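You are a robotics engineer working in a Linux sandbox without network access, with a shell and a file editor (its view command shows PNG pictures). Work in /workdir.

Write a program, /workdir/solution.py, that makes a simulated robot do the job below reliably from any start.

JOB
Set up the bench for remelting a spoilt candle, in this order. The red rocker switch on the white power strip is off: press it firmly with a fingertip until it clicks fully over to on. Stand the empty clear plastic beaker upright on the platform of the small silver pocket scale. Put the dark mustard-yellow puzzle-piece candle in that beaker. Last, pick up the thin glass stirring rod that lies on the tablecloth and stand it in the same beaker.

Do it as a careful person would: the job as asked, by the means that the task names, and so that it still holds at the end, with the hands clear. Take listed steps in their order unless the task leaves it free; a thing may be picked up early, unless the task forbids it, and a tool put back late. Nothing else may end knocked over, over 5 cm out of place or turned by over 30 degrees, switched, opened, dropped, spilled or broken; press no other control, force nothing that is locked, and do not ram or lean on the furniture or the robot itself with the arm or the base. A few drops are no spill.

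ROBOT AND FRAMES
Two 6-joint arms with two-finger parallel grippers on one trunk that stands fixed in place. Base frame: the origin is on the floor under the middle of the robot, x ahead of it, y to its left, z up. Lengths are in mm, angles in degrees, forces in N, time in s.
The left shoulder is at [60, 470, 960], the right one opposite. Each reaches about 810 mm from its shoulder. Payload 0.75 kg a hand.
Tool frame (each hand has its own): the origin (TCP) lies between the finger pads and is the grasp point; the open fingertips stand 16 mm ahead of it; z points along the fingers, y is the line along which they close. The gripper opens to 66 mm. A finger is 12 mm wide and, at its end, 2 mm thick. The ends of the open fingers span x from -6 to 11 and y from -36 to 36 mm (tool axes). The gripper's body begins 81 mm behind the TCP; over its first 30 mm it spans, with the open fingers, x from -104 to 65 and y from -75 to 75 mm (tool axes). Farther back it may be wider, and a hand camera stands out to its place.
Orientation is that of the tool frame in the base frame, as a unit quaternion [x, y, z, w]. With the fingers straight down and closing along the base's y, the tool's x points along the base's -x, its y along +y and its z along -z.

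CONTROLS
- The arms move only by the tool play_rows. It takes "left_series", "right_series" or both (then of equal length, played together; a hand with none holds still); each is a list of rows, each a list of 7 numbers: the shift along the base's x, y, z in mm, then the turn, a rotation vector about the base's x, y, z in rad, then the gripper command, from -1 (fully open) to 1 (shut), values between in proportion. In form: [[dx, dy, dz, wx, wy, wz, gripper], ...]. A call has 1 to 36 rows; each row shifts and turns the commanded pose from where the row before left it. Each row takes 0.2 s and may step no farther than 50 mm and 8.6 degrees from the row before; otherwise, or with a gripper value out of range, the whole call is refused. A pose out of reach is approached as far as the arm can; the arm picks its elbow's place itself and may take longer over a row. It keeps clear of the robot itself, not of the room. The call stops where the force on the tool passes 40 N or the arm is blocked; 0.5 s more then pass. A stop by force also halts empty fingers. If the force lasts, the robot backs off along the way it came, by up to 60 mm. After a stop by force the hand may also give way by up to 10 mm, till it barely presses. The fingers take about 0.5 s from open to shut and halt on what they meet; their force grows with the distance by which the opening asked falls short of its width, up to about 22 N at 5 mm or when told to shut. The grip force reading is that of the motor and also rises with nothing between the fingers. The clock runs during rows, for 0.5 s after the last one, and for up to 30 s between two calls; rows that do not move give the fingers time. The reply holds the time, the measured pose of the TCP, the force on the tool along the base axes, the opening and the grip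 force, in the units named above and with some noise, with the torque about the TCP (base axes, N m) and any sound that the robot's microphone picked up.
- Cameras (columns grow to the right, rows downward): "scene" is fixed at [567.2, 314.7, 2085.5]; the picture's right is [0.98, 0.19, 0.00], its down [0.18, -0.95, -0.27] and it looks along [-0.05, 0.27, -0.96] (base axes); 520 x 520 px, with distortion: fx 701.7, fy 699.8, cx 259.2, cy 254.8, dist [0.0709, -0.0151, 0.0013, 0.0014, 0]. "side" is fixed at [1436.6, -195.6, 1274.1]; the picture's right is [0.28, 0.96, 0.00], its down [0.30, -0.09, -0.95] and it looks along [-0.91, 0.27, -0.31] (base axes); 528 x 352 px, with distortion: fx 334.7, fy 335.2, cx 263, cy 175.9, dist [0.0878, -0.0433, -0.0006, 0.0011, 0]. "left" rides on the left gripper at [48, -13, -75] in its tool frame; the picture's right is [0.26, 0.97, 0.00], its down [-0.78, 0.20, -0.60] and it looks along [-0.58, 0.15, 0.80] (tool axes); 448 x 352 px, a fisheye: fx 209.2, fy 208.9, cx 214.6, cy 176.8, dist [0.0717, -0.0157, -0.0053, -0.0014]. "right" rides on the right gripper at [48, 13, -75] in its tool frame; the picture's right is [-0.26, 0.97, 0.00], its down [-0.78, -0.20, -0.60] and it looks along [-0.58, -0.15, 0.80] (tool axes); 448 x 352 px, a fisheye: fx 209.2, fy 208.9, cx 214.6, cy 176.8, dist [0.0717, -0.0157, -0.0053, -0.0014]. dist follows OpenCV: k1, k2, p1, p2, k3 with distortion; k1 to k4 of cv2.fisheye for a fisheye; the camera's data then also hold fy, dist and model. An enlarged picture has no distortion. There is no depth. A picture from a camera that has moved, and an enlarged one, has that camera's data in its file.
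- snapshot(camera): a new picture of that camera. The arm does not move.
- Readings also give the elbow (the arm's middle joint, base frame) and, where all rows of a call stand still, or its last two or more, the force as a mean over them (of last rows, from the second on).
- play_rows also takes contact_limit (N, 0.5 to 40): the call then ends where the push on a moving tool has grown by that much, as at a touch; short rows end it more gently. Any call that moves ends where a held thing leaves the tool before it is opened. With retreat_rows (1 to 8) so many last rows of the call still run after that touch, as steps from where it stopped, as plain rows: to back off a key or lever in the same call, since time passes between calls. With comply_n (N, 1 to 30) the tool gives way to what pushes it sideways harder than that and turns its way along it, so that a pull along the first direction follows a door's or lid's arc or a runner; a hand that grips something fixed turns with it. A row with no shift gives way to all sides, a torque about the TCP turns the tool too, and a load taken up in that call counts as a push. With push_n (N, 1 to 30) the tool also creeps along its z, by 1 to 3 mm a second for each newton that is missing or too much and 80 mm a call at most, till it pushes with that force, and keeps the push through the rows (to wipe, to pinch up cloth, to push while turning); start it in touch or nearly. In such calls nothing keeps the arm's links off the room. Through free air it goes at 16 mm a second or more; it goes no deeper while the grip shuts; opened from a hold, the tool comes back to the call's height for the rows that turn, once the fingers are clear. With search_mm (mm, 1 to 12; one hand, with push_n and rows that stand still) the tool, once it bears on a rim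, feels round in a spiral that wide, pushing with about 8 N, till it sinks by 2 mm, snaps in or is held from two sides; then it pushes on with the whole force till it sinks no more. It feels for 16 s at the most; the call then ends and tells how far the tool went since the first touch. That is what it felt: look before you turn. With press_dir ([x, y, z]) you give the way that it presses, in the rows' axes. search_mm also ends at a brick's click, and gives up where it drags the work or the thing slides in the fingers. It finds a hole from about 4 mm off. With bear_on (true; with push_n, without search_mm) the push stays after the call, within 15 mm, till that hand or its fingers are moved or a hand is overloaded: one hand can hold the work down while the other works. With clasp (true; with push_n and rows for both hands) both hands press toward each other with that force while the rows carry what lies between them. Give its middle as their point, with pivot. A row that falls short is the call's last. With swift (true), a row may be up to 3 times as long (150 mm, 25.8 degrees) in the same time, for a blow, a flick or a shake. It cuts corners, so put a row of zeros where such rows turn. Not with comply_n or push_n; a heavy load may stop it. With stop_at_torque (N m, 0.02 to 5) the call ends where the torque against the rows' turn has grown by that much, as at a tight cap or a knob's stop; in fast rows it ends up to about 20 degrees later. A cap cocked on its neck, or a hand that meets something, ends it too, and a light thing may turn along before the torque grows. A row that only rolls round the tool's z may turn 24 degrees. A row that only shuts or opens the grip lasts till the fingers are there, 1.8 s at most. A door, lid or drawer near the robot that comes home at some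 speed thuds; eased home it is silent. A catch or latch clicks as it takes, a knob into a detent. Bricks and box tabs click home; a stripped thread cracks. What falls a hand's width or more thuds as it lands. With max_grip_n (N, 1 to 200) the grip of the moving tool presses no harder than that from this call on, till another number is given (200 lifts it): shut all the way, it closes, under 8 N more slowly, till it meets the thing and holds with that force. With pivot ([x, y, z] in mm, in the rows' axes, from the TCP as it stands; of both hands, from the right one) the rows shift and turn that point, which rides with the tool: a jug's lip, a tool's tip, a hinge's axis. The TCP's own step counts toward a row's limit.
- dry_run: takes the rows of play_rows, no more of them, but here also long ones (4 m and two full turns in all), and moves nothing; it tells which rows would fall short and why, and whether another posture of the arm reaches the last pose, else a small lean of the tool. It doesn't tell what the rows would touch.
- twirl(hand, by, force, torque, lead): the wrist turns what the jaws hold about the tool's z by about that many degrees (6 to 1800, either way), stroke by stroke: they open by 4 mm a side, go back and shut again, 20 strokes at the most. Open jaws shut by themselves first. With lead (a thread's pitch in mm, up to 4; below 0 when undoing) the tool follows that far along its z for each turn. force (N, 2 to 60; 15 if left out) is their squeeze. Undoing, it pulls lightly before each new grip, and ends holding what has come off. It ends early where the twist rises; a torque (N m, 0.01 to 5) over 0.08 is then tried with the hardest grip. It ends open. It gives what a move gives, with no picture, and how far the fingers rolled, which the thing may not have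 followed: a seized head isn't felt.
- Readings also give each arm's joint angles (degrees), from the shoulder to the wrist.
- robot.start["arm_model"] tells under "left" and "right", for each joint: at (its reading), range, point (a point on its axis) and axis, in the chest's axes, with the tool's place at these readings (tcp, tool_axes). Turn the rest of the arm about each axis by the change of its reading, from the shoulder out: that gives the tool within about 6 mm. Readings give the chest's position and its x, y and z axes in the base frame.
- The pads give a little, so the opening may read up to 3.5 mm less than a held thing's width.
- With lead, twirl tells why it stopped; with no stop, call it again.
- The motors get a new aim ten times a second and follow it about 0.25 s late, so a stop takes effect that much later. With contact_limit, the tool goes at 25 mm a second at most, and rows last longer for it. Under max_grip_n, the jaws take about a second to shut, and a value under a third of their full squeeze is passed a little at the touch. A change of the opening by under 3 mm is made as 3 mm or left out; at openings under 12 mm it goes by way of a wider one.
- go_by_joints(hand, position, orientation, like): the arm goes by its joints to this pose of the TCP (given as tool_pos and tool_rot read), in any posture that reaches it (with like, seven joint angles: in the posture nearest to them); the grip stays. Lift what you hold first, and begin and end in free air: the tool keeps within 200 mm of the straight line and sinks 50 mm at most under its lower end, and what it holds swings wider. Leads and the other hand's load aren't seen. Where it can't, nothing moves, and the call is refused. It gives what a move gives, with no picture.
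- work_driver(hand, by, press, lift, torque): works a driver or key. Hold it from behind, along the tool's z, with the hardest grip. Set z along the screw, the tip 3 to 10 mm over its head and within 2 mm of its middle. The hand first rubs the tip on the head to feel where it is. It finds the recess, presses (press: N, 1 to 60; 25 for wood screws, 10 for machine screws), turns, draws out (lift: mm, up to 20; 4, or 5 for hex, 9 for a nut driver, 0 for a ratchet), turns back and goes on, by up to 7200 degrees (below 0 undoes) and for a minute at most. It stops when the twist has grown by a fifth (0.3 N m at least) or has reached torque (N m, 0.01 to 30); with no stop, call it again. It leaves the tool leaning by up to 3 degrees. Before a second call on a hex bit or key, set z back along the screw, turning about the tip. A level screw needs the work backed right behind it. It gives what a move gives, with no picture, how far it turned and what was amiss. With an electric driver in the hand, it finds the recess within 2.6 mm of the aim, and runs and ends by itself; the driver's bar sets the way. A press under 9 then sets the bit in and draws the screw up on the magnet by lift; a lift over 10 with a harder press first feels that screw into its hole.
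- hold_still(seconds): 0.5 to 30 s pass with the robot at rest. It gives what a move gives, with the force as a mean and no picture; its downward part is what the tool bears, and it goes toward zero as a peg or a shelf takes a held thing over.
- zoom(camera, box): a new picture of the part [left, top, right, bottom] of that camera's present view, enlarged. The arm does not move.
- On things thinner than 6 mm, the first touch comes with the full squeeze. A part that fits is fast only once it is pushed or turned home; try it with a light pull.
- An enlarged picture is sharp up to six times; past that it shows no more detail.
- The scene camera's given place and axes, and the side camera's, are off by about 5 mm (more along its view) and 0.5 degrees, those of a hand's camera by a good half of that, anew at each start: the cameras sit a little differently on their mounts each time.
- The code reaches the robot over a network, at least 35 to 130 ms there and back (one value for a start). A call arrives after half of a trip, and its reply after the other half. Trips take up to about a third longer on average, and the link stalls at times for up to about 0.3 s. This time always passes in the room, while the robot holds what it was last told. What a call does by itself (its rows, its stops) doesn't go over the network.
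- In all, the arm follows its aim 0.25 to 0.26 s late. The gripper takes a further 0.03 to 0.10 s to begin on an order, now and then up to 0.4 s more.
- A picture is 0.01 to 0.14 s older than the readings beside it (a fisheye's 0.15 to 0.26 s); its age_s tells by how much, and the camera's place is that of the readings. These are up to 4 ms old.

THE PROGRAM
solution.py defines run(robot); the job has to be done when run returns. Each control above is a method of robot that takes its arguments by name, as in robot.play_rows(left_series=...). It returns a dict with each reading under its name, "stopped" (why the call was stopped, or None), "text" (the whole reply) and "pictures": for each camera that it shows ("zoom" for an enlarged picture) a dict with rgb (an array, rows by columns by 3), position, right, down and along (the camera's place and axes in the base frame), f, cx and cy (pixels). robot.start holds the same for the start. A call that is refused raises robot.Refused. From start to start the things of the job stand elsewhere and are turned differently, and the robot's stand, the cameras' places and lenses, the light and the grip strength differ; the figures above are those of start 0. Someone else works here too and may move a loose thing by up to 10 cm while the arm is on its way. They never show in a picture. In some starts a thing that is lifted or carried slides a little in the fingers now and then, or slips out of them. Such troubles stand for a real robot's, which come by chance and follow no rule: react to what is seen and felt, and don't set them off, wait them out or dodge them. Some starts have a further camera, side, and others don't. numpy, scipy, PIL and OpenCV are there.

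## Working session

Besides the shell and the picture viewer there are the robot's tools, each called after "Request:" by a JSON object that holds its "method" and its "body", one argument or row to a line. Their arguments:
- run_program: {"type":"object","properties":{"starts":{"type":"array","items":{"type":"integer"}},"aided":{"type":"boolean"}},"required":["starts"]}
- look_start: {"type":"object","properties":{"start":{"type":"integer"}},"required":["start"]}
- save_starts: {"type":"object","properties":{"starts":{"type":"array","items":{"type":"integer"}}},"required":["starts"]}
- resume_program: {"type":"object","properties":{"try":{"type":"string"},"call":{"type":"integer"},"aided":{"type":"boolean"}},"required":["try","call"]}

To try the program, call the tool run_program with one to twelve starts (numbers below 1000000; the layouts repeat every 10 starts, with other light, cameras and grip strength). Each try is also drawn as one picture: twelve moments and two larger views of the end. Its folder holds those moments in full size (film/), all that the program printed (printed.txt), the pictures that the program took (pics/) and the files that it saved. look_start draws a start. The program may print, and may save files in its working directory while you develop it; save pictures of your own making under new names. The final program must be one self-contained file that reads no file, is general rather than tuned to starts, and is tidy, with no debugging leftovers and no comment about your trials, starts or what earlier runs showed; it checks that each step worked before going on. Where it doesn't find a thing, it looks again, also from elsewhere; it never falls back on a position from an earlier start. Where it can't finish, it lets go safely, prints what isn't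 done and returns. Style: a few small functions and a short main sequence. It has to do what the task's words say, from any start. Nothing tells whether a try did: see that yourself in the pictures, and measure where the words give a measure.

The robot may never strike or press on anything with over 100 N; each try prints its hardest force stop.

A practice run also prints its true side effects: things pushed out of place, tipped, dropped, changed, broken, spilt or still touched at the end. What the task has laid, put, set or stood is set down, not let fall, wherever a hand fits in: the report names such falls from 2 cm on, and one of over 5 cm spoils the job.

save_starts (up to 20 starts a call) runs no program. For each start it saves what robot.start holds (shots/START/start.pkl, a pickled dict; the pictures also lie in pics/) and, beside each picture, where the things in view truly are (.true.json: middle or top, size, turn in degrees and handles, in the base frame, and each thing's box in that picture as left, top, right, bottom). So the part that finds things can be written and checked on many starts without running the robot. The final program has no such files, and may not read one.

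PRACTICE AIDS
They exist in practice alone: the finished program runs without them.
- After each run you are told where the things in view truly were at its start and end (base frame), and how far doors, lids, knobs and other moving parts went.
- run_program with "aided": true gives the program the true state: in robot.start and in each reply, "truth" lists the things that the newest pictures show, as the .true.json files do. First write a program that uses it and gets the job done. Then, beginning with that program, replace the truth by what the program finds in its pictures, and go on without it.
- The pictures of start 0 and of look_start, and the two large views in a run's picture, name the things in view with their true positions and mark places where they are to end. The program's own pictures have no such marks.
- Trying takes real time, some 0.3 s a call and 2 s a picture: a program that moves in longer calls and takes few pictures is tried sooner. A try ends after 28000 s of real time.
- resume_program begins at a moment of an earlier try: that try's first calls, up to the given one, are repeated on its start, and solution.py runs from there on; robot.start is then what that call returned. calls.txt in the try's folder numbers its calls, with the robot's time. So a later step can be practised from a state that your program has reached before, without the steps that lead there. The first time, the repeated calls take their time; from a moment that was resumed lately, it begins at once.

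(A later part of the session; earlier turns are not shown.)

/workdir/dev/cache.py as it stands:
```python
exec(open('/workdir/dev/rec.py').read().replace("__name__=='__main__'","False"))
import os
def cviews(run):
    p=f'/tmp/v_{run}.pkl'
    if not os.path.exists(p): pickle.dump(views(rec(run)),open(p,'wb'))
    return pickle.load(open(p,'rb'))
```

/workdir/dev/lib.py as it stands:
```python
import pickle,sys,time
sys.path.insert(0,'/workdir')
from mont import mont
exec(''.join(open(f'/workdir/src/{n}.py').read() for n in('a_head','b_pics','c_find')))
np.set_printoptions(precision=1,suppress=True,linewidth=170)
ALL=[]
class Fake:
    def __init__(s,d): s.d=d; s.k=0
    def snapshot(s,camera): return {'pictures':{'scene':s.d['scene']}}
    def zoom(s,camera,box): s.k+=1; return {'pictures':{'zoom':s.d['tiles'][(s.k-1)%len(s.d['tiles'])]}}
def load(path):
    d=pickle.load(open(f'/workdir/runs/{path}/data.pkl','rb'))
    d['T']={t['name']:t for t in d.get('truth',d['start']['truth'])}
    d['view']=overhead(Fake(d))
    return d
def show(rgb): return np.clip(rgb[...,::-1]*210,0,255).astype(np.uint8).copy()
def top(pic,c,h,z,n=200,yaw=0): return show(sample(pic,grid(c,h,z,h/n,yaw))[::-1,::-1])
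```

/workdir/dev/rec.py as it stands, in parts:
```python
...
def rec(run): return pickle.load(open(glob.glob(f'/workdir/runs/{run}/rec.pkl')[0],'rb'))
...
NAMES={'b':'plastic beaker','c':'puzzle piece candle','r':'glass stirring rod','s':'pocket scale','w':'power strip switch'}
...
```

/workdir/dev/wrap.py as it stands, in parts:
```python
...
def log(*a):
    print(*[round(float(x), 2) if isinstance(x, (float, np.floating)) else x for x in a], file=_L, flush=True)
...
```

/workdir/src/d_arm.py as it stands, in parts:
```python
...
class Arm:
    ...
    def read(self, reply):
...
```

```bash
cd /workdir && cat > dev/inhand.py <<'EOF'
exec(open('/workdir/dev/cache.py').read())
import re
key=sys.argv[1]; brief=key.isupper(); key=key.lower()
lo,hi={'b':(2,8),'c':(9,16),'r':(2,7)}[key]
for run in sys.argv[2:]:
    R=rec(run); est=R['est']; L=open(f'/workdir/runs/{run}/log.txt').read()
    m=re.search(r'find scale Thing\(at=array\(\[(.*?)\]',L); sc=np.array([float(x) for x in m.group(1).split(',')])
    off=np.array([t for t in R['start']['truth'] if t['name']=='scale platform'][0]['top'])-sc
    print(run,'off',off); rows=[]
    for i in sorted(est):
        e=est[i]; r=R['rec'][i-1][2]; T={t['name']:t for t in r.get('truth',[])}.get(NAMES[key]); g=list(R['rec'][i-1][1].values())[0][-1][6]
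        if T is None or not lo<e['width']<hi or g<0.99: continue
        c=np.array(T['centre'])-off
        if np.linalg.norm(c-e['tip'])>70: continue
        rows.append(f"   {i} z {round(e['tip'][2])} w {e['width']} in hand {e['rot'].T@(c-e['tip'])} tilt {T['tilt']} foot z {T['foot_top_z'][0]} at {c}")
    print('\n'.join(rows[:2]+rows[-1:] if brief else rows))
EOF
python3 dev/inhand.py C 016_start3{2,3,4,5,6}; python3 dev/inhand.py c 016_start37;  python3 dev/inhand.py B 016_start3{2,3,4,5,6,7}; python3 dev/rec.py 016_start37 105 135 0 0 c | tail -6
```

```text
016_start32 off [-0.3  2.   0. ]
   149 z 793 w 11.8 in hand [ 4.7 -3.7 10.5] tilt 1 foot z 760.0 at [352.3  78.  782. ]
   150 z 824 w 11.8 in hand [ 5.1 -4.6  9.7] tilt 2 foot z 790.0 at [360.3  71.  813. ]
   165 z 844 w 11.8 in hand [ 6.8  0.  11.1] tilt 2 foot z 808.0 at [509.3  16.  831. ]
016_start33 off [ 8.2 -7.8  0. ]
   114 z 796 w 12.2 in hand [14.7 -0.2  7.1] tilt 1 foot z 760.0 at [ 445.8 -170.2  782. ]
   115 z 825 w 12.2 in hand [14.4  0.2  6. ] tilt 4 foot z 789.0 at [ 455.8 -164.2  812. ]
   131 z 855 w 12.2 in hand [14.9  0.7  8.7] tilt 2 foot z 816.0 at [497.8  28.8 839. ]
016_start34 off [ 2.1 -8.3  0. ]
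   122 z 797 w 11.8 in hand [ 3.1  0.3 14.9] tilt 0 foot z 760.0 at [318.9 -61.7 782. ]
   123 z 822 w 11.8 in hand [ 3.1 -0.4 14.3] tilt 2 foot z 785.0 at [321.9 -67.7 808. ]
   139 z 849 w 11.8 in hand [ 1.6  1.  14.3] tilt 1 foot z 812.0 at [505.9  27.3 835. ]
016_start35 off [-1.9 -9.5  0. ]
   142 z 798 w 11.9 in hand [ 9.3  2.6 14.5] tilt 0 foot z 760.0 at [332.9  48.5 782. ]
   143 z 826 w 11.9 in hand [ 9.3  2.1 14.8] tilt 3 foot z 787.0 at [337.9  40.5 810. ]
   154 z 833 w 11.9 in hand [ 6.9 -0.9 15.3] tilt 0 foot z 795.0 at [561.9 177.5 817. ]
016_start36 off [3.8 0.6 0. ]
   105 z 796 w 12.3 in hand [ 6.9 -0.9 12.3] tilt 18 foot z 760.0 at [406.2 -56.6 783. ]
   106 z 818 w 12.3 in hand [ 7.5  0.2 12.3] tilt 19 foot z 781.0 at [409.2 -59.6 804. ]
   122 z 834 w 11.9 in hand [ 7.9 -2.1 14.9] tilt 5 foot z 794.0 at [558.2 168.4 818. ]
016_start37 off [2.5 9.1 0. ]
   105 z 795 w 12.2 in hand [ 8.9 -0.8 10.3] tilt 1 foot z 760.0 at [411.5 112.9 782. ]
   106 z 827 w 12.2 in hand [ 9.3 -0.7 10.3] tilt 5 foot z 790.0 at [419.5 105.9 814. ]
   107 z 949 w 12.2 in hand [ 8.1 -1.4  9.9] tilt 1 foot z 914.0 at [499.5  61.9 937. ]
   110 z 923 w 12.2 in hand [ 9.9 -1.5 10. ] tilt 2 foot z 888.0 at [498.5  58.9 910. ]
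   111 z 911 w 12.2 in hand [ 9.5 -1.4  9.2] tilt 2 foot z 876.0 at [499.5  57.9 899. ]
   115 z 853 w 12.2 in hand [ 9.7 -0.4 10.2] tilt 2 foot z 818.0 at [498.5  60.9 840. ]
   116 z 850 w 12.2 in hand [ 9.9 -0.8  9.8] tilt 2 foot z 815.0 at [498.5  60.9 837. ]
   117 z 851 w 12.2 in hand [10.1 -0.4  9.9] tilt 2 foot z 816.0 at [499.5  60.9 838. ]
   118 z 845 w 12.2 in hand [10.  -0.8  9.5] tilt 2 foot z 810.0 at [501.5  59.9 833. ]
   119 z 840 w 12.2 in hand [10.  -0.6 10. ] tilt 2 foot z 805.0 at [500.5  60.9 827. ]
016_start32 off [-0.3  2.   0. ]
   107 z 836 w 3.4 in hand [20.5 23.8 27.3] tilt 1 foot z 760.0 at [ 478.3 -119.   806. ]
   111 z 865 w 3.3 in hand [20.  24.2 26.3] tilt 2 foot z 788.0 at [ 483.3 -114.   835. ]
   121 z 854 w 3.1 in hand [19.5 26.2 28.6] tilt 2 foot z 776.0 at [505.3  19.  823. ]
016_start33 off [ 8.2 -7.8  0. ]
   72 z 833 w 4.2 in hand [19.2 27.2 24.1] tilt 2 foot z 759.0 at [467.8 -89.2 806. ]
   76 z 857 w 4.2 in hand [18.1 27.1 23.9] tilt 2 foot z 784.0 at [469.8 -85.2 831. ]
   88 z 851 w 4.2 in hand [19.4 27.6 24.8] tilt 1 foot z 777.0 at [497.8  27.8 823. ]
016_start34 off [ 2.1 -8.3  0. ]
   79 z 835 w 4.6 in hand [24.7 26.  22.7] tilt 1 foot z 760.0 at [ 449.9 -150.7  806. ]
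   83 z 863 w 4.4 in hand [25.7 24.9 22.8] tilt 5 foot z 783.0 at [ 455.9 -147.7  832. ]
   94 z 853 w 4.4 in hand [23.5 25.3 24.8] tilt 2 foot z 776.0 at [504.9  27.3 823. ]
016_start35 off [-1.9 -9.5  0. ]
   70 z 835 w 5.4 in hand [ 27.7 -28.2  17.4] tilt 3 foot z 759.0 at [509.9 -52.5 807. ]
   74 z 849 w 5.1 in hand [ 29.  -28.5  17.6] tilt 4 foot z 772.0 at [510.9 -53.5 820. ]
   114 z 853 w 5.1 in hand [ 26.2 -28.4  20.9] tilt 4 foot z 776.0 at [556.9 179.5 824. ]
016_start36 off [3.8 0.6 0. ]
   65 z 831 w 3.7 in hand [ 3.5 30.4 28.6] tilt 2 foot z 760.0 at [424.2  28.4 806. ]
   69 z 857 w 3.7 in hand [ 4.  31.3 28.4] tilt 5 foot z 784.0 at [429.2  24.4 833. ]
   78 z 849 w 3.7 in hand [ 2.6 29.9 28. ] tilt 3 foot z 776.0 at [552.2 168.4 824. ]
016_start37 off [2.5 9.1 0. ]
   66 z 834 w 4.1 in hand [ 17.  -27.9  25.4] tilt 3 foot z 759.0 at [426.5 -77.1 807. ]
   70 z 858 w 4.1 in hand [ 17.2 -28.1  25.6] tilt 4 foot z 782.0 at [429.5 -82.1 831. ]
   81 z 850 w 4.1 in hand [ 17.  -28.9  24.9] tilt 4 foot z 776.0 at [501.5  62.9 824. ]
115 c [501, 70, 840] yaw 136.0 tilt 2 z [818.0, 863.0]
116 c [501, 70, 837] yaw 136.0 tilt 2 z [815.0, 860.0]
117 c [502, 70, 838] yaw 136.0 tilt 2 z [816.0, 861.0]
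118 c [504, 69, 833] yaw 136.0 tilt 2 z [810.0, 856.0]
119 c [503, 70, 827] yaw 136.0 tilt 2 z [805.0, 850.0]
120 c [494, 63, 803] yaw 143.0 tilt 31 z [781.0, 826.0]
```

```bash
cd /workdir && ls && cat build.sh && wc -l src/* dev/wrap.py && cat src/a_head.py src/b_pics.py
```

```text
__pycache__
build.sh
dev
mont.py
pics
runs
shots
solution.py
src
start0
t1.py
t10.py
t11.py
t12.py
t13.py
t14.py
t15.py
t16.py
t17.py
t18.py
t19.py
t2.py
t20.py
t21.py
t22.py
t23.py
t24.py
t25.py
t26.py
t27.py
t28.py
t29.py
t3.py
t30.py
t31.py
t4.py
t5.py
t6.py
t7.py
t8.py
t9.py
#!/bin/bash
cd /workdir; cat src/a_head.py src/b_pics.py src/c_find.py src/d_arm.py src/e_job.py dev/wrap.py > solution.py; python3 -m py_compile solution.py
   72 src/a_head.py
  158 src/b_pics.py
  185 src/c_find.py
  235 src/d_arm.py
  398 src/e_job.py
   44 dev/wrap.py
 1092 total
"""Sets up the candle bench: switch on, beaker on the scale, candle and stirring rod in the beaker.

The overhead camera gives a map of the patterned tablecloth. A hand camera finds its true pose by
matching the pattern with that map, and finds each thing again from close by before it is touched.
Lengths are in mm and angles in degrees, in the base frame as the overhead camera sees it.
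"""
from collections import namedtuple
from functools import cache
from itertools import product

import cv2
import numpy as np
from scipy import ndimage
from scipy.optimize import least_squares
from scipy.signal import fftconvolve
from scipy.spatial.transform import Rotation

TABLE = 760.0
ROCKER_TOP = TABLE + 33
PLATFORM = TABLE + 17
BEAKER_HEIGHT, RIM_RADIUS, WALL_RADIUS, BASE_RADIUS = 91.0, 36.3, 33.5, 32.0
CANDLE_HEIGHT, CANDLE_THICKNESS = 44.0, 13.0
ROD_LENGTH, ROD_RADIUS = 160.0, 2.5
STAND_FRONT, STAND_TOP = 185.0, 885.0
SHOULDER = np.array([60.0, 470.0, 960.0])
UP = np.array([0.0, 0.0, 1.0])

Thing = namedtuple("Thing", "at yaw score")


class Trouble(Exception):
    """A step can't be done."""


# ---------------------------------------------------------------- geometry

def turn(axis, degrees):
    return Rotation.from_euler(axis, degrees, degrees=True).as_matrix()


def matrix(rotvec):
    return Rotation.from_rotvec(rotvec).as_matrix()


def rotvec(rot):
    return Rotation.from_matrix(rot).as_rotvec()


def unit(v):
    return v / np.linalg.norm(v, axis=-1, keepdims=True)


def heading(yaw):
    return turn("z", yaw)[:, 0]


def bearing(v):
    return np.degrees(np.arctan2(v[1], v[0]))


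def wrap(angle):
    return (angle + 180) % 360 - 180


def level(point, z):
    return np.array([point[0], point[1], z], float)


def apart(a, b):
    return np.hypot(a[0] - b[0], a[1] - b[1])


# ---------------------------------------------------------------- pictures

def axes(pic):
    return np.column_stack([pic["right"], pic["down"], pic["along"]])


def placed(pic, position, rot):
    return dict(pic, position=position, right=rot[:, 0], down=rot[:, 1], along=rot[:, 2])


def project(pic, points):
    c = (np.asarray(points, float) - pic["position"]) @ axes(pic)
    if pic.get("model") == "fisheye":
        r = np.hypot(c[..., 0], c[..., 1]) + 1e-9
        t = np.minimum(np.arctan2(r, c[..., 2]), 1.5)
        gain = t * np.polyval([*pic["dist"][::-1], 1], t * t) / r
    else:
        gain = 1 / np.maximum(c[..., 2], 1e-3)
    return np.stack([pic["cx"] + pic["f"] * gain * c[..., 0],
                     pic["cy"] + pic.get("fy", pic["f"]) * gain * c[..., 1]], -1)


def balanced(pic):
    """The picture with colours scaled so that the cloth is white, about (1, 1, 1)."""
    rgb = pic["rgb"].astype(np.float32)
    light = rgb.min(2)
    low, high = np.percentile(light, [82, 94])
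    return dict(pic, rgb=rgb / np.maximum(rgb[(light >= low) & (light <= high)].mean(0), 1e-3))


def grid(centre, half, z, step=1.0, yaw=0.0):
    a = np.arange(-int(half / step), int(half / step) + 1) * step
    return level(centre, z) + a[:, None, None] * heading(yaw) + a[None, :, None] * heading(yaw + 90)


def sample(pic, points):
    """The colours that the picture has at these places."""
    pixels = np.vstack([np.float32(project(pic, points[i:i + 200])) for i in range(0, len(points), 200)])
    return cv2.remap(pic["rgb"], pixels, None, cv2.INTER_LINEAR)


def blur(image, sigma):
    return cv2.GaussianBlur(image.astype(np.float32), (0, 0), sigma)


def disc(size):
    return cv2.getStructuringElement(cv2.MORPH_ELLIPSE, (size, size))


def peak(score):
    return np.unravel_index(score.argmax(), score.shape)


def overhead(robot):
    """The scene camera's view as one sharp picture, pieced together from enlarged parts."""
    whole = robot.snapshot(camera="scene")["pictures"]["scene"]
    height, width = whole["rgb"].shape[:2]
    guide = cv2.resize(whole["rgb"], (3 * width, 3 * height)).astype(np.float32)
    view = {key: whole[key] for key in ("position", "right", "down", "along")}
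    view.update({key: 3 * whole[key] for key in ("f", "cx", "cy")}, rgb=np.zeros_like(guide))
    for i, j in product((0, 0.32, 0.64), repeat=2):
        box = [int(i * width), int(j * height), int((i + 0.36) * width), int((j + 0.36) * height)]
        part = robot.zoom(camera="scene", box=box)["pictures"]["zoom"]
        k = view["f"] / part["f"]
        shift = np.array([[k, 0, view["cx"] - k * part["cx"]], [0, k, view["cy"] - k * part["cy"]]])
        rgb = cv2.warpAffine(np.float32(part["rgb"]), shift, guide.shape[1::-1], borderValue=(-999,) * 3)
        inside = cv2.erode(np.uint8(rgb.min(2) >= 0), disc(7)) > 0
        view["rgb"][inside] = rgb[inside] * guide[inside].mean(0) / rgb[inside].mean(0)
    return balanced(view)


# ---------------------------------------------------------------- locating a camera over the cloth

def ink(rgb):
    """How much darker than the cloth around it each place is; zero on dark things."""
    grey = blur(rgb.mean(2), 0.8)
    cloth = cv2.blur(cv2.morphologyEx(grey, cv2.MORPH_CLOSE, np.ones((19, 19), np.uint8)), (9, 9)) + 0.01
    dark = cv2.dilate(((grey < 0.22) | (cloth < 0.42)).astype(np.uint8), disc(7)) > 0
    return np.where(dark, 0, np.clip(0.94 - grey / cloth, 0, 0.4)).astype(np.float32)


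class Cloth:
    """A map of the tablecloth's pattern."""

    def __init__(self, view):
        along = view["along"]
        self.centre = view["position"] + along * (TABLE - view["position"][2]) / along[2]
        self.points = grid(self.centre, 650, TABLE)
        rgb = sample(view, self.points)
        self.ink = ink(rgb)
        red, green, blue = np.moveaxis(blur(rgb, 1.5), 2, 0)
        leaves = blur(self.ink * (2 * green - red - blue > 0.015 * (red + green + blue)), 7)
        leaves[:30], leaves[-30:], leaves[:, :30], leaves[:, -30:] = 0, 0, 0, 0
        self.spots = np.argwhere((leaves == ndimage.maximum_filter(leaves, 15)) & (leaves > 0.06))
        self.area = self.points[::2, ::2][ndimage.distance_transform_edt(leaves[::2, ::2] < 0.06) < 30]

    def cut_out(self, pic):
        """The picture, black wherever it is far from the pattern."""
        mask = np.zeros(pic["rgb"].shape[:2], np.uint8)
        x, y = np.clip(project(pic, self.area), 0, np.array(mask.shape[::-1]) - 1).astype(int).T
        mask[y, x] = 1
        return dict(pic, rgb=pic["rgb"] * cv2.dilate(mask, disc(7))[..., None])

    def free_spots(self, view, room):
        """Places that have nothing but cloth round them in the view from above."""
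        rgb = blur(sample(view, self.points), 1)
        red, green, blue = np.moveaxis(rgb, 2, 0)
        leaves = cv2.dilate(np.uint8(green - np.maximum(red, blue) > 0.025), disc(25)) > 0
        other = ~leaves & ((ink(rgb) > 0.02) | (green < 0.7) | (abs(red - blue) > 0.13)) | (green < 0.2)
        space = ndimage.distance_transform_edt(np.pad(cv2.blur(np.float32(other), (9, 9))[1:-1, 1:-1] < 0.35, 1))
        return self.points[::20, ::20][space[::20, ::20] > room]

    def matches(self, pic, slack, sigma):
        """Places on the map, and the directions (camera axes) in which the picture shows them."""
        size, half, eye = 22, 330, pic["position"]
        origin = np.round(eye + 100 * pic["along"] - self.points[0, 0])[:2].astype(int)
        points = grid(self.points[0, 0, :2] + origin, half, TABLE)
        seen, known = blur(ink(sample(pic, points)), sigma), blur(self.ink, sigma)
        places, found, n = [], [], size + slack
        for i, j in self.spots:
            a, b = np.array([i, j]) - origin + half
            if min(a, b, 2 * half - a, 2 * half - b) < n or apart(points[a, b], eye) > 3 * (eye[2] - TABLE):
                continue
            fit = cv2.matchTemplate(seen[a - n:a + n + 1, b - n:b + n + 1],
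                                    known[i - size:i + size + 1, j - size:j + size + 1], cv2.TM_CCOEFF_NORMED)
            u, v = peak(fit)
            if fit[u, v] > 0.65 and 0 < min(u, v) and max(u, v) < 2 * slack:
                fine = [(l - r) / (2 * (l - 2 * m + r) - 1e-9) for l, m, r in (fit[u - 1:u + 2, v], fit[u, v - 1:v + 2])]
                places.append(points[a, b])
                found.append(points[a, b] + [u - slack + fine[0], v - slack + fine[1], 0])
        return np.reshape(places, (-1, 3)), unit(np.reshape(found, (-1, 3)) - eye) @ axes(pic)

    def locate(self, pic):
        """The picture with its camera's true pose, or None if too little of the pattern matches."""
        eye, rot, x = pic["position"], axes(pic), np.zeros(6)

        def misses(x):
            return unit((places - eye - x[:3]) @ (matrix(x[3:]) @ rot)) - ways

        for slack, sigma, scales in ((50, 2.5, (0.02, 0.008)), (12, 1.2, (0.008, 0.003)), (5, 0.6, (0.003,))):
            places, ways = self.matches(placed(pic, eye + x[:3], matrix(x[3:]) @ rot), slack, sigma)
            if len(places) < 4:
                return None
            if slack == 50:
                want, got = unit(places - eye), ways @ rot.T
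                guesses = [np.r_[0, 0, 0, Rotation.align_vectors(want[[i, j]], got[[i, j]])[0].as_rotvec()]
                           for i in range(len(places)) for j in range(i)]
                x = min(guesses, key=lambda x: np.minimum(np.linalg.norm(misses(x), axis=1), 0.05).sum()
                        + 0.1 * np.linalg.norm(x))
            for scale in scales:
                x = least_squares(lambda x: np.r_[misses(x).ravel() / scale, x[:3] / 30, x[3:] / 0.3], x,
                                  loss="cauchy", x_scale=[100] * 3 + [1] * 3).x
        good = (np.linalg.norm(misses(x), axis=1) < 0.005).sum()
        if good < max(5, len(places) / 2) or np.linalg.norm(x[:3]) > 45:
            return None
        return dict(placed(pic, eye + x[:3], matrix(x[3:]) @ rot), good=good)
```

```bash
cd /workdir && cat src/c_find.py
```

```text
# ---------------------------------------------------------------- finding the things

def blobs(mask, least, most):
    count, labels, stats, _ = cv2.connectedComponentsWithStats(mask.astype(np.uint8))
    return [labels == k for k in range(1, count) if least < stats[k, 4] < most]


def best_of(things, least):
    return max((t for t in things if t.score > least), key=lambda t: t.score, default=None)


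def outside(points, near, reach):
    """Which of the points lie beyond the area searched, or beyond the reach of both arms."""
    x, y = points[..., 0], points[..., 1]
    return (np.hypot(x - near[0], y - near[1]) > reach) | (np.hypot(x - SHOULDER[0], abs(y) - SHOULDER[1]) > 800)


def likeness(image, pattern, noise):
    """The correlation with the pattern at each place; faint contrast counts for little."""
    even = np.full_like(pattern, 1 / pattern.size)
    mean, square = (cv2.matchTemplate(power, even, cv2.TM_CCORR) for power in (image, image ** 2))
    shared = cv2.matchTemplate(image, (pattern - pattern.mean()) * even / pattern.std(), cv2.TM_CCORR)
    return shared / np.sqrt(np.maximum(square - mean ** 2, 0) + noise ** 2)


def sweep(pic, near, reach, z, rate, yaws, step):
    """Where and at which yaw the view from above is rated highest. Things are under 180 mm long."""
    found = []
    for yaw in yaws:
        points = grid(near, reach + 90, z, step, yaw)
        score = rate(sample(pic, points), step) - 9 * outside(points, near, reach)
        found.append(Thing(points[peak(score)].copy(), yaw, score.max()))
    return max(found, key=lambda t: t.score)


def find_switch(pic, near, reach):
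    """The red rocker; its yaw points along the strip, toward the dark plug."""
    points = grid(near, reach + 20, ROCKER_TOP - 1)
    red, green, blue = np.moveaxis(sample(pic, points), 2, 0)
    found = []
    for blob in blobs((red > 2.2 * green) & (red > 2.2 * blue) & (red > 0.3), 200, 750):
        (x, y), (a, b), yaw = cv2.minAreaRect(np.float32(points[blob][:, :2]))
        at, yaw = np.array([x, y, ROCKER_TOP]), yaw + 90 * (a > b)
        white = np.minimum(sample(pic, grid(at, 95, ROCKER_TOP, yaw=yaw)).mean(2) / 0.6, 1)
        plug = white[:, np.r_[70:78, 113:121]].mean(1) - white[:, 85:106].mean(1)
        shape = blob.sum() / (a * b + a + b) - abs(max(a, b) - 25) / 25 - abs(min(a, b) - 16) / 25
        found.append(Thing(at, yaw + 180 * (plug[:50].sum() > plug[-50:].sum()), shape * white[75:116, 73:118].mean()))
    return best_of(found, 0.25)


def rate_scale(rgb, step):
    """Likeness to the scale's blue panel with its display and two keys, for a platform at each place."""
    u, v = np.meshgrid(np.arange(34, 75, step), np.arange(-24, 24.1, step), indexing="ij")
    display = (u > 36.5) & (u < 49.5) & (abs(v) < 18)
    keys = (u > 58.5) & (u < 72) & (abs(v) > 4) & (abs(v) < 23.5)
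    rgb = blur(rgb, 1 / step)
    grey, green = rgb.mean(2), (rgb[..., 1] - rgb[..., 2]) / (rgb.mean(2) + 0.2)
    fit = (likeness(grey, blur(0.8 * display + keys, 1 / step), 0.02)
           + likeness(green, blur(display + 0.25 * keys, 1 / step), 0.015)) / 2
    score, i, j = np.zeros_like(grey), int(34 / step), int(24 / step)
    score[:len(fit) - i, j:j + fit.shape[1]] = fit[i:]
    return score


def find_scale(pic, near, reach):
    """The middle of the scale's platform; its yaw points toward the keys."""
    rough = sweep(pic, near, reach, PLATFORM, rate_scale, range(0, 360, 10), 2)
    return best_of([sweep(pic, rough.at, 12, PLATFORM, rate_scale, rough.yaw + np.arange(-7, 8), 1)], 0.6)


def ring(pic, points, radius):
    """How well the edges in the picture line up all round a level circle about each of the points."""
    grey = blur(sample(pic, points).mean(2), 0.6)
    slope = cv2.Sobel(grey, -1, 0, 1) + 1j * cv2.Sobel(grey, -1, 1, 0)
    edges = slope ** 2 / (abs(slope) ** 2 + 0.07 ** 2) * (cv2.erode(grey, disc(5)) > 0.2)
    span = np.arange(-40, 41)
    offset = span[:, None] + 1j * span
    weight = np.exp(-0.5 * (abs(offset) - radius) ** 2)
    along, *lobes = (fftconvolve(edges, np.exp(-1j * k * np.angle(offset)) * weight / weight.sum(), "same")
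                     for k in (2, 6, -2))
    return np.maximum(along.real - abs(lobes[0] + lobes[1].conj()) / 2, 0)


def find_beaker(pic, near, reach):
    """The middle of the upright beaker's base, at the height of near, by the circles of rim and base."""
    points = grid(near, reach + 45, near[2])
    score = np.sqrt(ring(pic, points + UP * BEAKER_HEIGHT, RIM_RADIUS) * ring(pic, points + UP, BASE_RADIUS))
    if reach > 100:
        red, _, blue = np.moveaxis(cv2.blur(sample(pic, points + 45 * UP), (41, 41)), 2, 0)
        score *= 0.7 * (blue > 0.86 * red) * (red > 0.4)
    score -= 9 * outside(points, near, reach)
    return best_of([Thing(points[peak(score)].copy(), 0, score.max())], 0.25)


def mustard(rgb):
    """How much each colour is the candle's, from 0 to 1."""
    red, green, blue = np.moveaxis(rgb + 1e-3, -1, 0)
    return np.clip(np.minimum.reduce([(0.87 - blue / red) / 0.2, (0.99 - green / red) / 0.06,
                                      (green / red - 0.62) / 0.08, (red - 0.1) / 0.08]), 0, 1)


def candle_shape():
    """Points on the faces of the standing candle, from the middle of its body's foot."""
    u, w = np.meshgrid(np.arange(-17.5, 27, 0.7), np.arange(0, 44, 0.7))
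    inside = ((u < 17.5) & (w < 35)) | (np.hypot(u, w - 38.5) < 5.5) | (np.hypot(u - 21, w - 17.5) < 5.5)
    return np.vstack([np.column_stack([u[inside], np.full(inside.sum(), v), w[inside]])
                      for v in np.linspace(-6.3, 6.3, 9)])


def fit_candle(pic, at, yaws):
    """Where and at which yaw the candle's outline and its white wick fit the picture best."""
    eye, points, shape, found = pic["position"], grid(at, 64, TABLE + 20), candle_shape(), []
    colour = mustard(sample(pic, points))
    tops = sample(pic, grid(at, 16, TABLE + CANDLE_HEIGHT + 2, 0.5))[..., 2]
    wick = cv2.morphologyEx(blur(tops, 1), cv2.MORPH_TOPHAT, disc(11)) * (blur(tops, 8) < 0.6)
    wick = np.minimum(blur(cv2.dilate(wick, disc(7)), 2)[::2, ::2], 0.25)
    for yaw in yaws:
        rays = at + shape @ turn("z", yaw).T - eye
        cells = np.round(eye + rays * (TABLE + 20 - eye[2]) / rays[:, 2:] - points[16, 16])[:, :2].astype(int)
        outline = np.zeros((97, 97), np.float32)
        outline[tuple(np.clip(cells, 0, 96).T)] = 1
        outline = cv2.morphologyEx(outline, cv2.MORPH_CLOSE, disc(3))
        border = cv2.dilate(outline, disc(11)) - outline
        score = cv2.matchTemplate(colour, outline / outline.sum() - border / border.sum(), cv2.TM_CCORR) + 0.4 * wick
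        found.append(Thing(at + [*np.subtract(peak(score), 16), 0], yaw, score.max()))
    return max(found, key=lambda t: t.score)


def find_candle(pic, near, reach):
    """The foot of the standing candle, under its top knob; its yaw points toward the side knob."""
    points, found = grid(near, reach + 30, TABLE + 20), []
    rgb = sample(pic, points)
    for blob in blobs(cv2.morphologyEx(np.uint8(mustard(rgb) > 0.9), cv2.MORPH_OPEN, disc(3)), 150, 3000):
        rough = fit_candle(pic, level(points[blob].mean(0), TABLE), range(0, 360, 10))
        found.append(fit_candle(pic, rough.at, rough.yaw + np.arange(-8, 9, 2)))
    return best_of(found, 0.68)


def rate_line(rgb, step):
    """Likeness to a thin grey line on the cloth, along the first axis, with its middle at each place."""
    grey = blur(rgb.mean(2), 1 / step)
    cloth = np.minimum(np.roll(grey, 6 // step, 1), np.roll(grey, -6 // step, 1))
    plain = (grey > 0.2) & (np.ptp(rgb, axis=2) < 0.22 * grey)
    darker = np.clip((1 - grey / (cloth + 0.01)) / 0.07 * plain - 1, -1, 1)
    return cv2.blur(np.float32(darker * (cloth > 0.42)), (1, int(ROD_LENGTH / step)))


def find_line(pic, near, reach):
    """Roughly where the rod lies."""
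    return best_of([sweep(pic, near, reach, TABLE + ROD_RADIUS, rate_line, range(0, 180, 3), 2)], 0.6)


def rate_rod(rgb, _):
    """Likeness to the rod by its two edges and its ends, which also holds in shade and glare."""
    red, green, blue = cv2.split(rgb)
    grey = blur((red + green + blue) / 3, 0.6)
    along, across = (cv2.blur(cv2.Sobel(grey, -1, *order) ** 2, (1, 3)) for order in ((0, 1), (1, 0)))
    edge = (across - along) / (across + along + 0.12 ** 2)
    edges = np.minimum(*((np.roll(edge, 2 * side, 1) + np.roll(edge, 3 * side, 1)) / 2 for side in (-1, 1)))
    sides = np.roll(grey, 6, 1), np.roll(grey, -6, 1)
    clear, shade = np.minimum(*sides) > 0.35, np.maximum(*sides) < 0.35
    edges = np.maximum(edges, 0) * (grey > 0.2) * (abs(green - blue) + abs(green - red) < 0.25 * grey)
    evidence = 0.7 * np.minimum(edges / 0.2 - 1, 1) * clear + 0.4 * edges * (clear | shade)
    pattern = np.pad(np.ones((int(ROD_LENGTH) + 1, 1), np.float32), ((10, 10), (0, 0)), constant_values=-0.5)
    return cv2.filter2D(np.float32(evidence), -1, pattern / ROD_LENGTH)


def find_rod(pic, near, reach):
    """The middle of the lying rod."""
    z = TABLE + ROD_RADIUS
    rough = sweep(pic, near, reach, z, rate_rod, range(0, 180, 3), 1)
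    return best_of([sweep(pic, rough.at, 15, z, rate_rod, rough.yaw + np.arange(-2, 2.1, 0.5), 1)], 0.5)


def standing_rod(change, base):
    """How clearly a picture of the changes shows a rod that stands in the beaker and leans on its rim."""
    changed = dict(change, rgb=np.minimum(blur(abs(change["rgb"] - 1).max(2), 1) / 0.08, 1))
    circle = np.array([heading(yaw) for yaw in range(0, 360, 3)])
    feet, rests = base + 3 * UP + 28 * circle[::2, None], base + BEAKER_HEIGHT * UP + 31 * circle
    way = unit(rests - feet).reshape(-1, 1, 3)
    line = np.repeat(feet, len(circle), 0) + np.arange(40, ROD_LENGTH - 8, 3)[:, None] * way
    aside = 6 * unit(np.cross(way, line - change["position"]))
    middle, left, right = (sample(changed, line + side * aside) for side in (0, -1, 1))
    return (middle - np.maximum(left, right)).mean(1).max()
```

```bash
cd /workdir && cat src/d_arm.py
```

```text
# ---------------------------------------------------------------- the arms

DOWN = np.diag([-1.0, 1.0, -1.0])
UPPER_ARM, FOREARM, HAND = 306.0, 300.0, 215.7
LEVER = 150.0
TRAVEL = TABLE + 185
OPEN = 66.0

Pose = namedtuple("Pose", "tip rot")


def pointing(yaw, tilt=0.0, lean=0.0):
    """Fingers down and closing across the heading yaw, then tilted toward it and leant sideways."""
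    return turn("ZXY", [yaw, lean, -tilt]) @ DOWN


def raised(pose, height):
    return Pose(pose.tip + height * UP, pose.rot)


def shifted(pose, by, spin=0.0):
    """The pose turned about the upright through the origin, then shifted."""
    return Pose(turn("z", spin) @ pose.tip + by, turn("z", spin) @ pose.rot)


def hand_points(width):
    """Points on the outside of the fingers and the hand, in tool axes from the fingertips."""
    fingers = [(x * (5.3 + 0.33 * d), y * (width / 2 + 1.5 + 0.46 * min(d, 60)), -d)
               for d in (15, 30, 45, 60, 80) for x in (-1, 0, 1) for y in (-1, 1)]
    body = [(x, y, -100) for x in (-105, -50, 0, 65) for y in (-60, -30, 0, 30, 60)]
    return np.array(fingers + body)


def tip_corners(rgb, expected, inward):
    """The pixels of the two fingertips' near inner corners, from where they are expected."""
    grey = blur(rgb.mean(2), 0.7)
    dark = cv2.morphologyEx(np.uint8(grey < 0.33), cv2.MORPH_OPEN, disc(3))
    corners = []
    for spot, way in zip(expected, unit(inward)):
        near = cv2.circle(np.zeros_like(dark), (int(spot[0]), int(spot[1])), 50, 1, -1)
        finger = max(blobs(dark * near, 0, np.inf), key=np.sum, default=near)
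        pixels = np.argwhere(finger)[:, ::-1]
        corners.append(pixels[pixels @ way > (pixels @ way).max() - 0.7].mean(0) + way)
    return np.array(corners)


class Arm:
    """One arm. Its tip and rot are the fingertips' true pose, as far as its camera has told."""

    def __init__(self, robot, side):
        self.robot, self.side = robot, side
        self.shoulder = SHOULDER * [1, 1 if side == "left" else -1, 1]
        self.tip_offset, self.backdrop, self.measured = np.array([2.0, 0.0, 16.0]), 0, False
        self.fixes, self.joint_errors, self.rest = [], np.zeros(6), np.zeros(6)
        self.opening = OPEN
        self.read(robot.start)
        self.aim = self.reading

    def read(self, reply):
        self.reply = reply
        self.width, self.force = reply[f"{self.side}_grip_width"], np.array(reply[f"{self.side}_contact_force"])
        self.holding = self.opening == 0 and self.width > 1.5
        tool = Rotation.from_quat(reply[f"{self.side}_tool_rot"]).as_matrix()
        self.reading = Pose(np.array(reply[f"{self.side}_tool_pos"], float), tool)
        tip = self.reading.tip + tool @ self.tip_offset
        self.slopes = self.jacobian(reply[f"{self.side}_joint angles"], tip)
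        self.error = self.slopes @ self.joint_errors + self.rest
        self.tip, self.rot = tip + self.error[:3], matrix(self.error[3:] / LEVER) @ tool

    def jacobian(self, angles, point):
        """How the point shifts and the tool turns for three degrees of each joint."""
        model = self.robot.start["arm_model"][self.side]
        rot, shift, columns = np.eye(3), np.array(self.robot.start["chest position"]), []
        for axis, pivot, at, angle in zip(np.array(model["axis"]), np.array(model["point"]), model["at"], angles):
            if axis.any():
                columns.append(np.r_[np.cross(rot @ axis, point - rot @ pivot - shift), LEVER * rot @ axis])
                step = matrix(axis * np.radians(angle - at))
                rot, shift = rot @ step, shift + rot @ (pivot - step @ pivot)
        return np.transpose(columns) * np.radians(3)

    def strain(self, pose, obstacles=(), width=30.0):
        """How awkward a pose is: about 0 if easy, over 100 if out of reach or too near an obstacle."""
        wrist = pose.tip - HAND * pose.rot[:, 2] - self.shoulder
        span = np.linalg.norm(wrist)
        bend = np.arccos(np.clip((span ** 2 - UPPER_ARM ** 2 - FOREARM ** 2) / (2 * UPPER_ARM * FOREARM), -1, 1))
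        slope = np.arccos(wrist[2] / span) + np.arctan2(UPPER_ARM * np.sin(bend), FOREARM + UPPER_ARM * np.cos(bend))
        hand = turn("ZY", [bearing(wrist), np.degrees(slope) - 90]).T @ pose.rot
        flex = np.degrees(np.arccos(np.clip(hand[0, 2], -1, 1)))
        twist, roll = abs(bearing([-hand[2, 2], hand[1, 2]])), abs(bearing([-hand[0, 0], hand[0, 1]]))
        points = pose.tip + hand_points(width) @ pose.rot.T
        gaps = [np.maximum(points[:, 0] - STAND_FRONT, points[:, 2] - STAND_TOP).min(), points[30:, 2].min() - TABLE]
        gaps += [np.maximum(np.hypot(*(points - top).T[:2]) - radius, points[:, 2] - top[2]).min()
                 for top, radius in obstacles]
        excess = [(span - 535) / 50, (32 - flex) / 20, (flex - 108) / 14, (twist - 110) / 50, (roll - 140) / 28,
                  (25 - min(gaps)) / 22]
        return 100 * (np.maximum(excess, 0) ** 3).sum() + roll / 90

    def play(self, aims, rests=0):
        """Commands the TCP through the poses. Gives the reason if the arm was stopped."""
        grip, rows = 1 - 2 * self.opening / OPEN, []
        for aim in aims:
            rows.append([*map(float, aim.tip - self.aim.tip), *map(float, rotvec(aim.rot @ self.aim.rot.T)), grip])
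            self.aim = aim
        rows += [[0.0] * 6 + [grip]] * rests
        for first in range(0, len(rows), 36):
            self.read(self.robot.play_rows(**{f"{self.side}_series": rows[first:first + 36]}))
            if self.reply["stopped"]:
                self.aim = self.reading
                break
        return self.reply["stopped"]

    def angles(self, pose):
        """Yaw, tilt and lean of a pose, with the yaw on the side that the wrist can turn through."""
        yaw, lean, tilt = Rotation.from_matrix(pose.rot @ DOWN).as_euler("ZXY", degrees=True)
        outward = bearing(pose.tip - HAND * pose.rot[:, 2] - self.shoulder)
        return np.array([outward + wrap(yaw - outward), -tilt, lean])

    def go(self, *poses, step=35.0):
        """Takes the fingertips through the poses in straight lines, to within the arm's sag."""
        aims, last = [], Pose(self.aim.tip + self.aim.rot @ self.tip_offset, self.aim.rot)
        for pose in poses:
            goal = Pose(pose.tip - self.error[:3], matrix(-self.error[3:] / LEVER) @ pose.rot)
            a, b = self.angles(last), self.angles(goal)
            count = int(max(np.linalg.norm(goal.tip - last.tip) / step, abs(b - a).sum() * 5 / step)) + 1
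            for k in np.arange(1, count + 1) / count:
                rot, tip = pointing(*(a + k * (b - a))), last.tip + k * (goal.tip - last.tip)
                x, y, z = tip - HAND * rot[:, 2] - self.shoulder
                beyond = max(np.hypot(x, y) - np.sqrt(max(588 ** 2 - z ** 2, 0)), 0)
                aims.append(Pose(tip - beyond * heading(bearing([x, y])) - rot @ self.tip_offset, rot))
            last = goal
        self.play(aims, rests=1)
        self.check()

    def check(self):
        if self.reply["stopped"]:
            raise Trouble(f"the {self.side} arm was stopped ({self.reply['stopped']})")
        if np.linalg.norm(self.aim.tip - self.reading.tip) > 40:
            self.aim = self.reading
            raise Trouble(f"the {self.side} arm fell short")

    def travel(self, pose, height=TRAVEL):
        """Up to that height at least, across and down to the pose; more slowly with a load."""
        self.go(Pose(level(self.tip, max(height, self.tip[2])), self.rot),
                Pose(level(pose.tip, max(height, pose.tip[2])), pose.rot), pose, step=22 if self.holding else 35)

    def nudge(self, shift, spin=np.zeros(3)):
        """Shifts and turns the command from where it is, so that the arm's sag stays as it is."""
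        count = int(max(np.linalg.norm(shift) / 12, np.linalg.norm(spin) / 0.06)) + 1
        aims = [Pose(self.aim.tip + k * np.asarray(shift), matrix(k * spin) @ self.aim.rot)
                for k in np.arange(1, count + 1) / count]
        return self.play(aims, rests=1)

    def settle(self, pose, within=1.0, below=2.0, above=1.5, tries=5):
        """Works the fingertips to the pose against sag and friction. Gives what is still missing."""
        if self.reading.tip[2] < self.aim.tip[2] - 5 and self.tip[2] > pose.tip[2] + above:
            self.go(raised(pose, 8), step=20)
        for _ in range(tries):
            miss, spin = pose.tip - self.tip, rotvec(pose.rot @ self.rot.T)
            level_enough = -above < miss[2] < below
            if level_enough and np.hypot(*miss[:2]) < within and np.linalg.norm(spin) < 0.04:
                break
            spin *= np.linalg.norm(spin) > 0.025
            self.nudge(miss * [1, 1, not level_enough] - np.cross(spin, self.rot @ self.tip_offset), spin)
            self.check()
        return pose.tip - self.tip

    def rise(self, height):
        """Lifts by the shoulder alone: while its friction holds, the fingers don't wander."""
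        goal = self.tip[2] + height
        for slack in (15, 3, 3):
            if self.tip[2] > goal - 3:
                return
            arm = self.aim.tip - self.shoulder
            spin = heading(bearing(arm) - 90) * (goal - self.tip[2] + slack) / np.hypot(*arm[:2])
            count = int((goal - self.tip[2] + slack) / 12) + 1
            swings = [matrix(spin * k / count) for k in range(1, count + 1)]
            self.play([Pose(self.shoulder + swing @ arm, swing @ self.aim.rot) for swing in swings], rests=1)
            self.check()

    def grip(self, opening):
        self.opening = opening
        self.play([], rests=3)

    def park(self):
        """Out of the way of the other arm and of the overhead camera."""
        home = np.array([240.0, 0.96 * self.shoulder[1], 1095.0])
        if np.linalg.norm(self.tip - home) > 35:
            self.travel(Pose(home, DOWN), TRAVEL + (80 if self.holding else 20))

    def corrected(self, pic):
        spin = matrix(self.error[3:] / LEVER)
        return placed(balanced(pic), self.tip + spin @ (pic["position"] - self.tip + self.error[:3]), spin @ axes(pic))

    def look(self, cloth):
        """A picture of the hand's camera, which also tells anew where the hand truly is."""
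        raw = self.robot.snapshot(camera=self.side)["pictures"][self.side]
        seen = cloth.locate(self.corrected(raw))
        self.located = seen is not None
        if self.located:
            spin, tip = axes(seen) @ axes(raw).T, self.tip - self.error[:3]
            error = np.r_[seen["position"] + spin @ (tip - raw["position"]) - tip, LEVER * rotvec(spin)]
            self.fixes.append(np.c_[self.slopes, 10 * np.eye(6)[:, :3], error] * ([[0.3]] * 3 + [[1]] * 3))
            table = np.vstack(self.fixes + [np.eye(9, 10)])
            self.joint_errors = np.linalg.lstsq(table[:, :9], table[:, 9], rcond=None)[0][:6]
            self.rest = error - self.slopes @ self.joint_errors
            self.read(self.reply)
        return self.corrected(raw)

    def closer(self, pic, point, half):
        """An enlargement of the picture just taken, round the point."""
        height, width = pic["rgb"].shape[:2]
        size = int(np.clip(pic["f"] * half / np.linalg.norm(point - pic["position"]), 35, 130))
        x, y = np.clip(project(pic, point), size, [width - size, height - size]).astype(int).tolist()
        return self.corrected(self.robot.zoom(camera=self.side, box=[x - size, y - size, x + size, y + size])["pictures"]["zoom"])

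    def measure_fingers(self):
        """Finds the open fingertips in the hand's camera: they stay dark while the background changes."""
        pic = balanced(self.robot.zoom(camera=self.side, box=[120, 50, 330, 260])["pictures"]["zoom"])
        self.backdrop = np.maximum(self.backdrop, pic["rgb"])
        corners = np.array([[5.25, side * (self.width / 2 + 0.75), 0] for side in (-1, 1)])

        def pixels(points):
            return project(pic, self.reading.tip + points @ self.reading.rot.T)

        expected = pixels(corners + self.tip_offset)
        behind = pixels(corners * [1, 1.12, 1] + self.tip_offset - [6, 0, 6])
        seen = tip_corners(self.backdrop, expected, expected - behind)
        fit = least_squares(lambda offset: (pixels(corners + offset) - seen).ravel(), self.tip_offset)
        log("fingers", self.side, fit.x, abs(fit.fun).max())
        change = np.linalg.norm(fit.x - self.tip_offset)
        if abs(fit.fun).max() < 4 and change < 11:
            self.tip_offset, self.measured = fit.x, change < 1
            self.read(self.reply)
```

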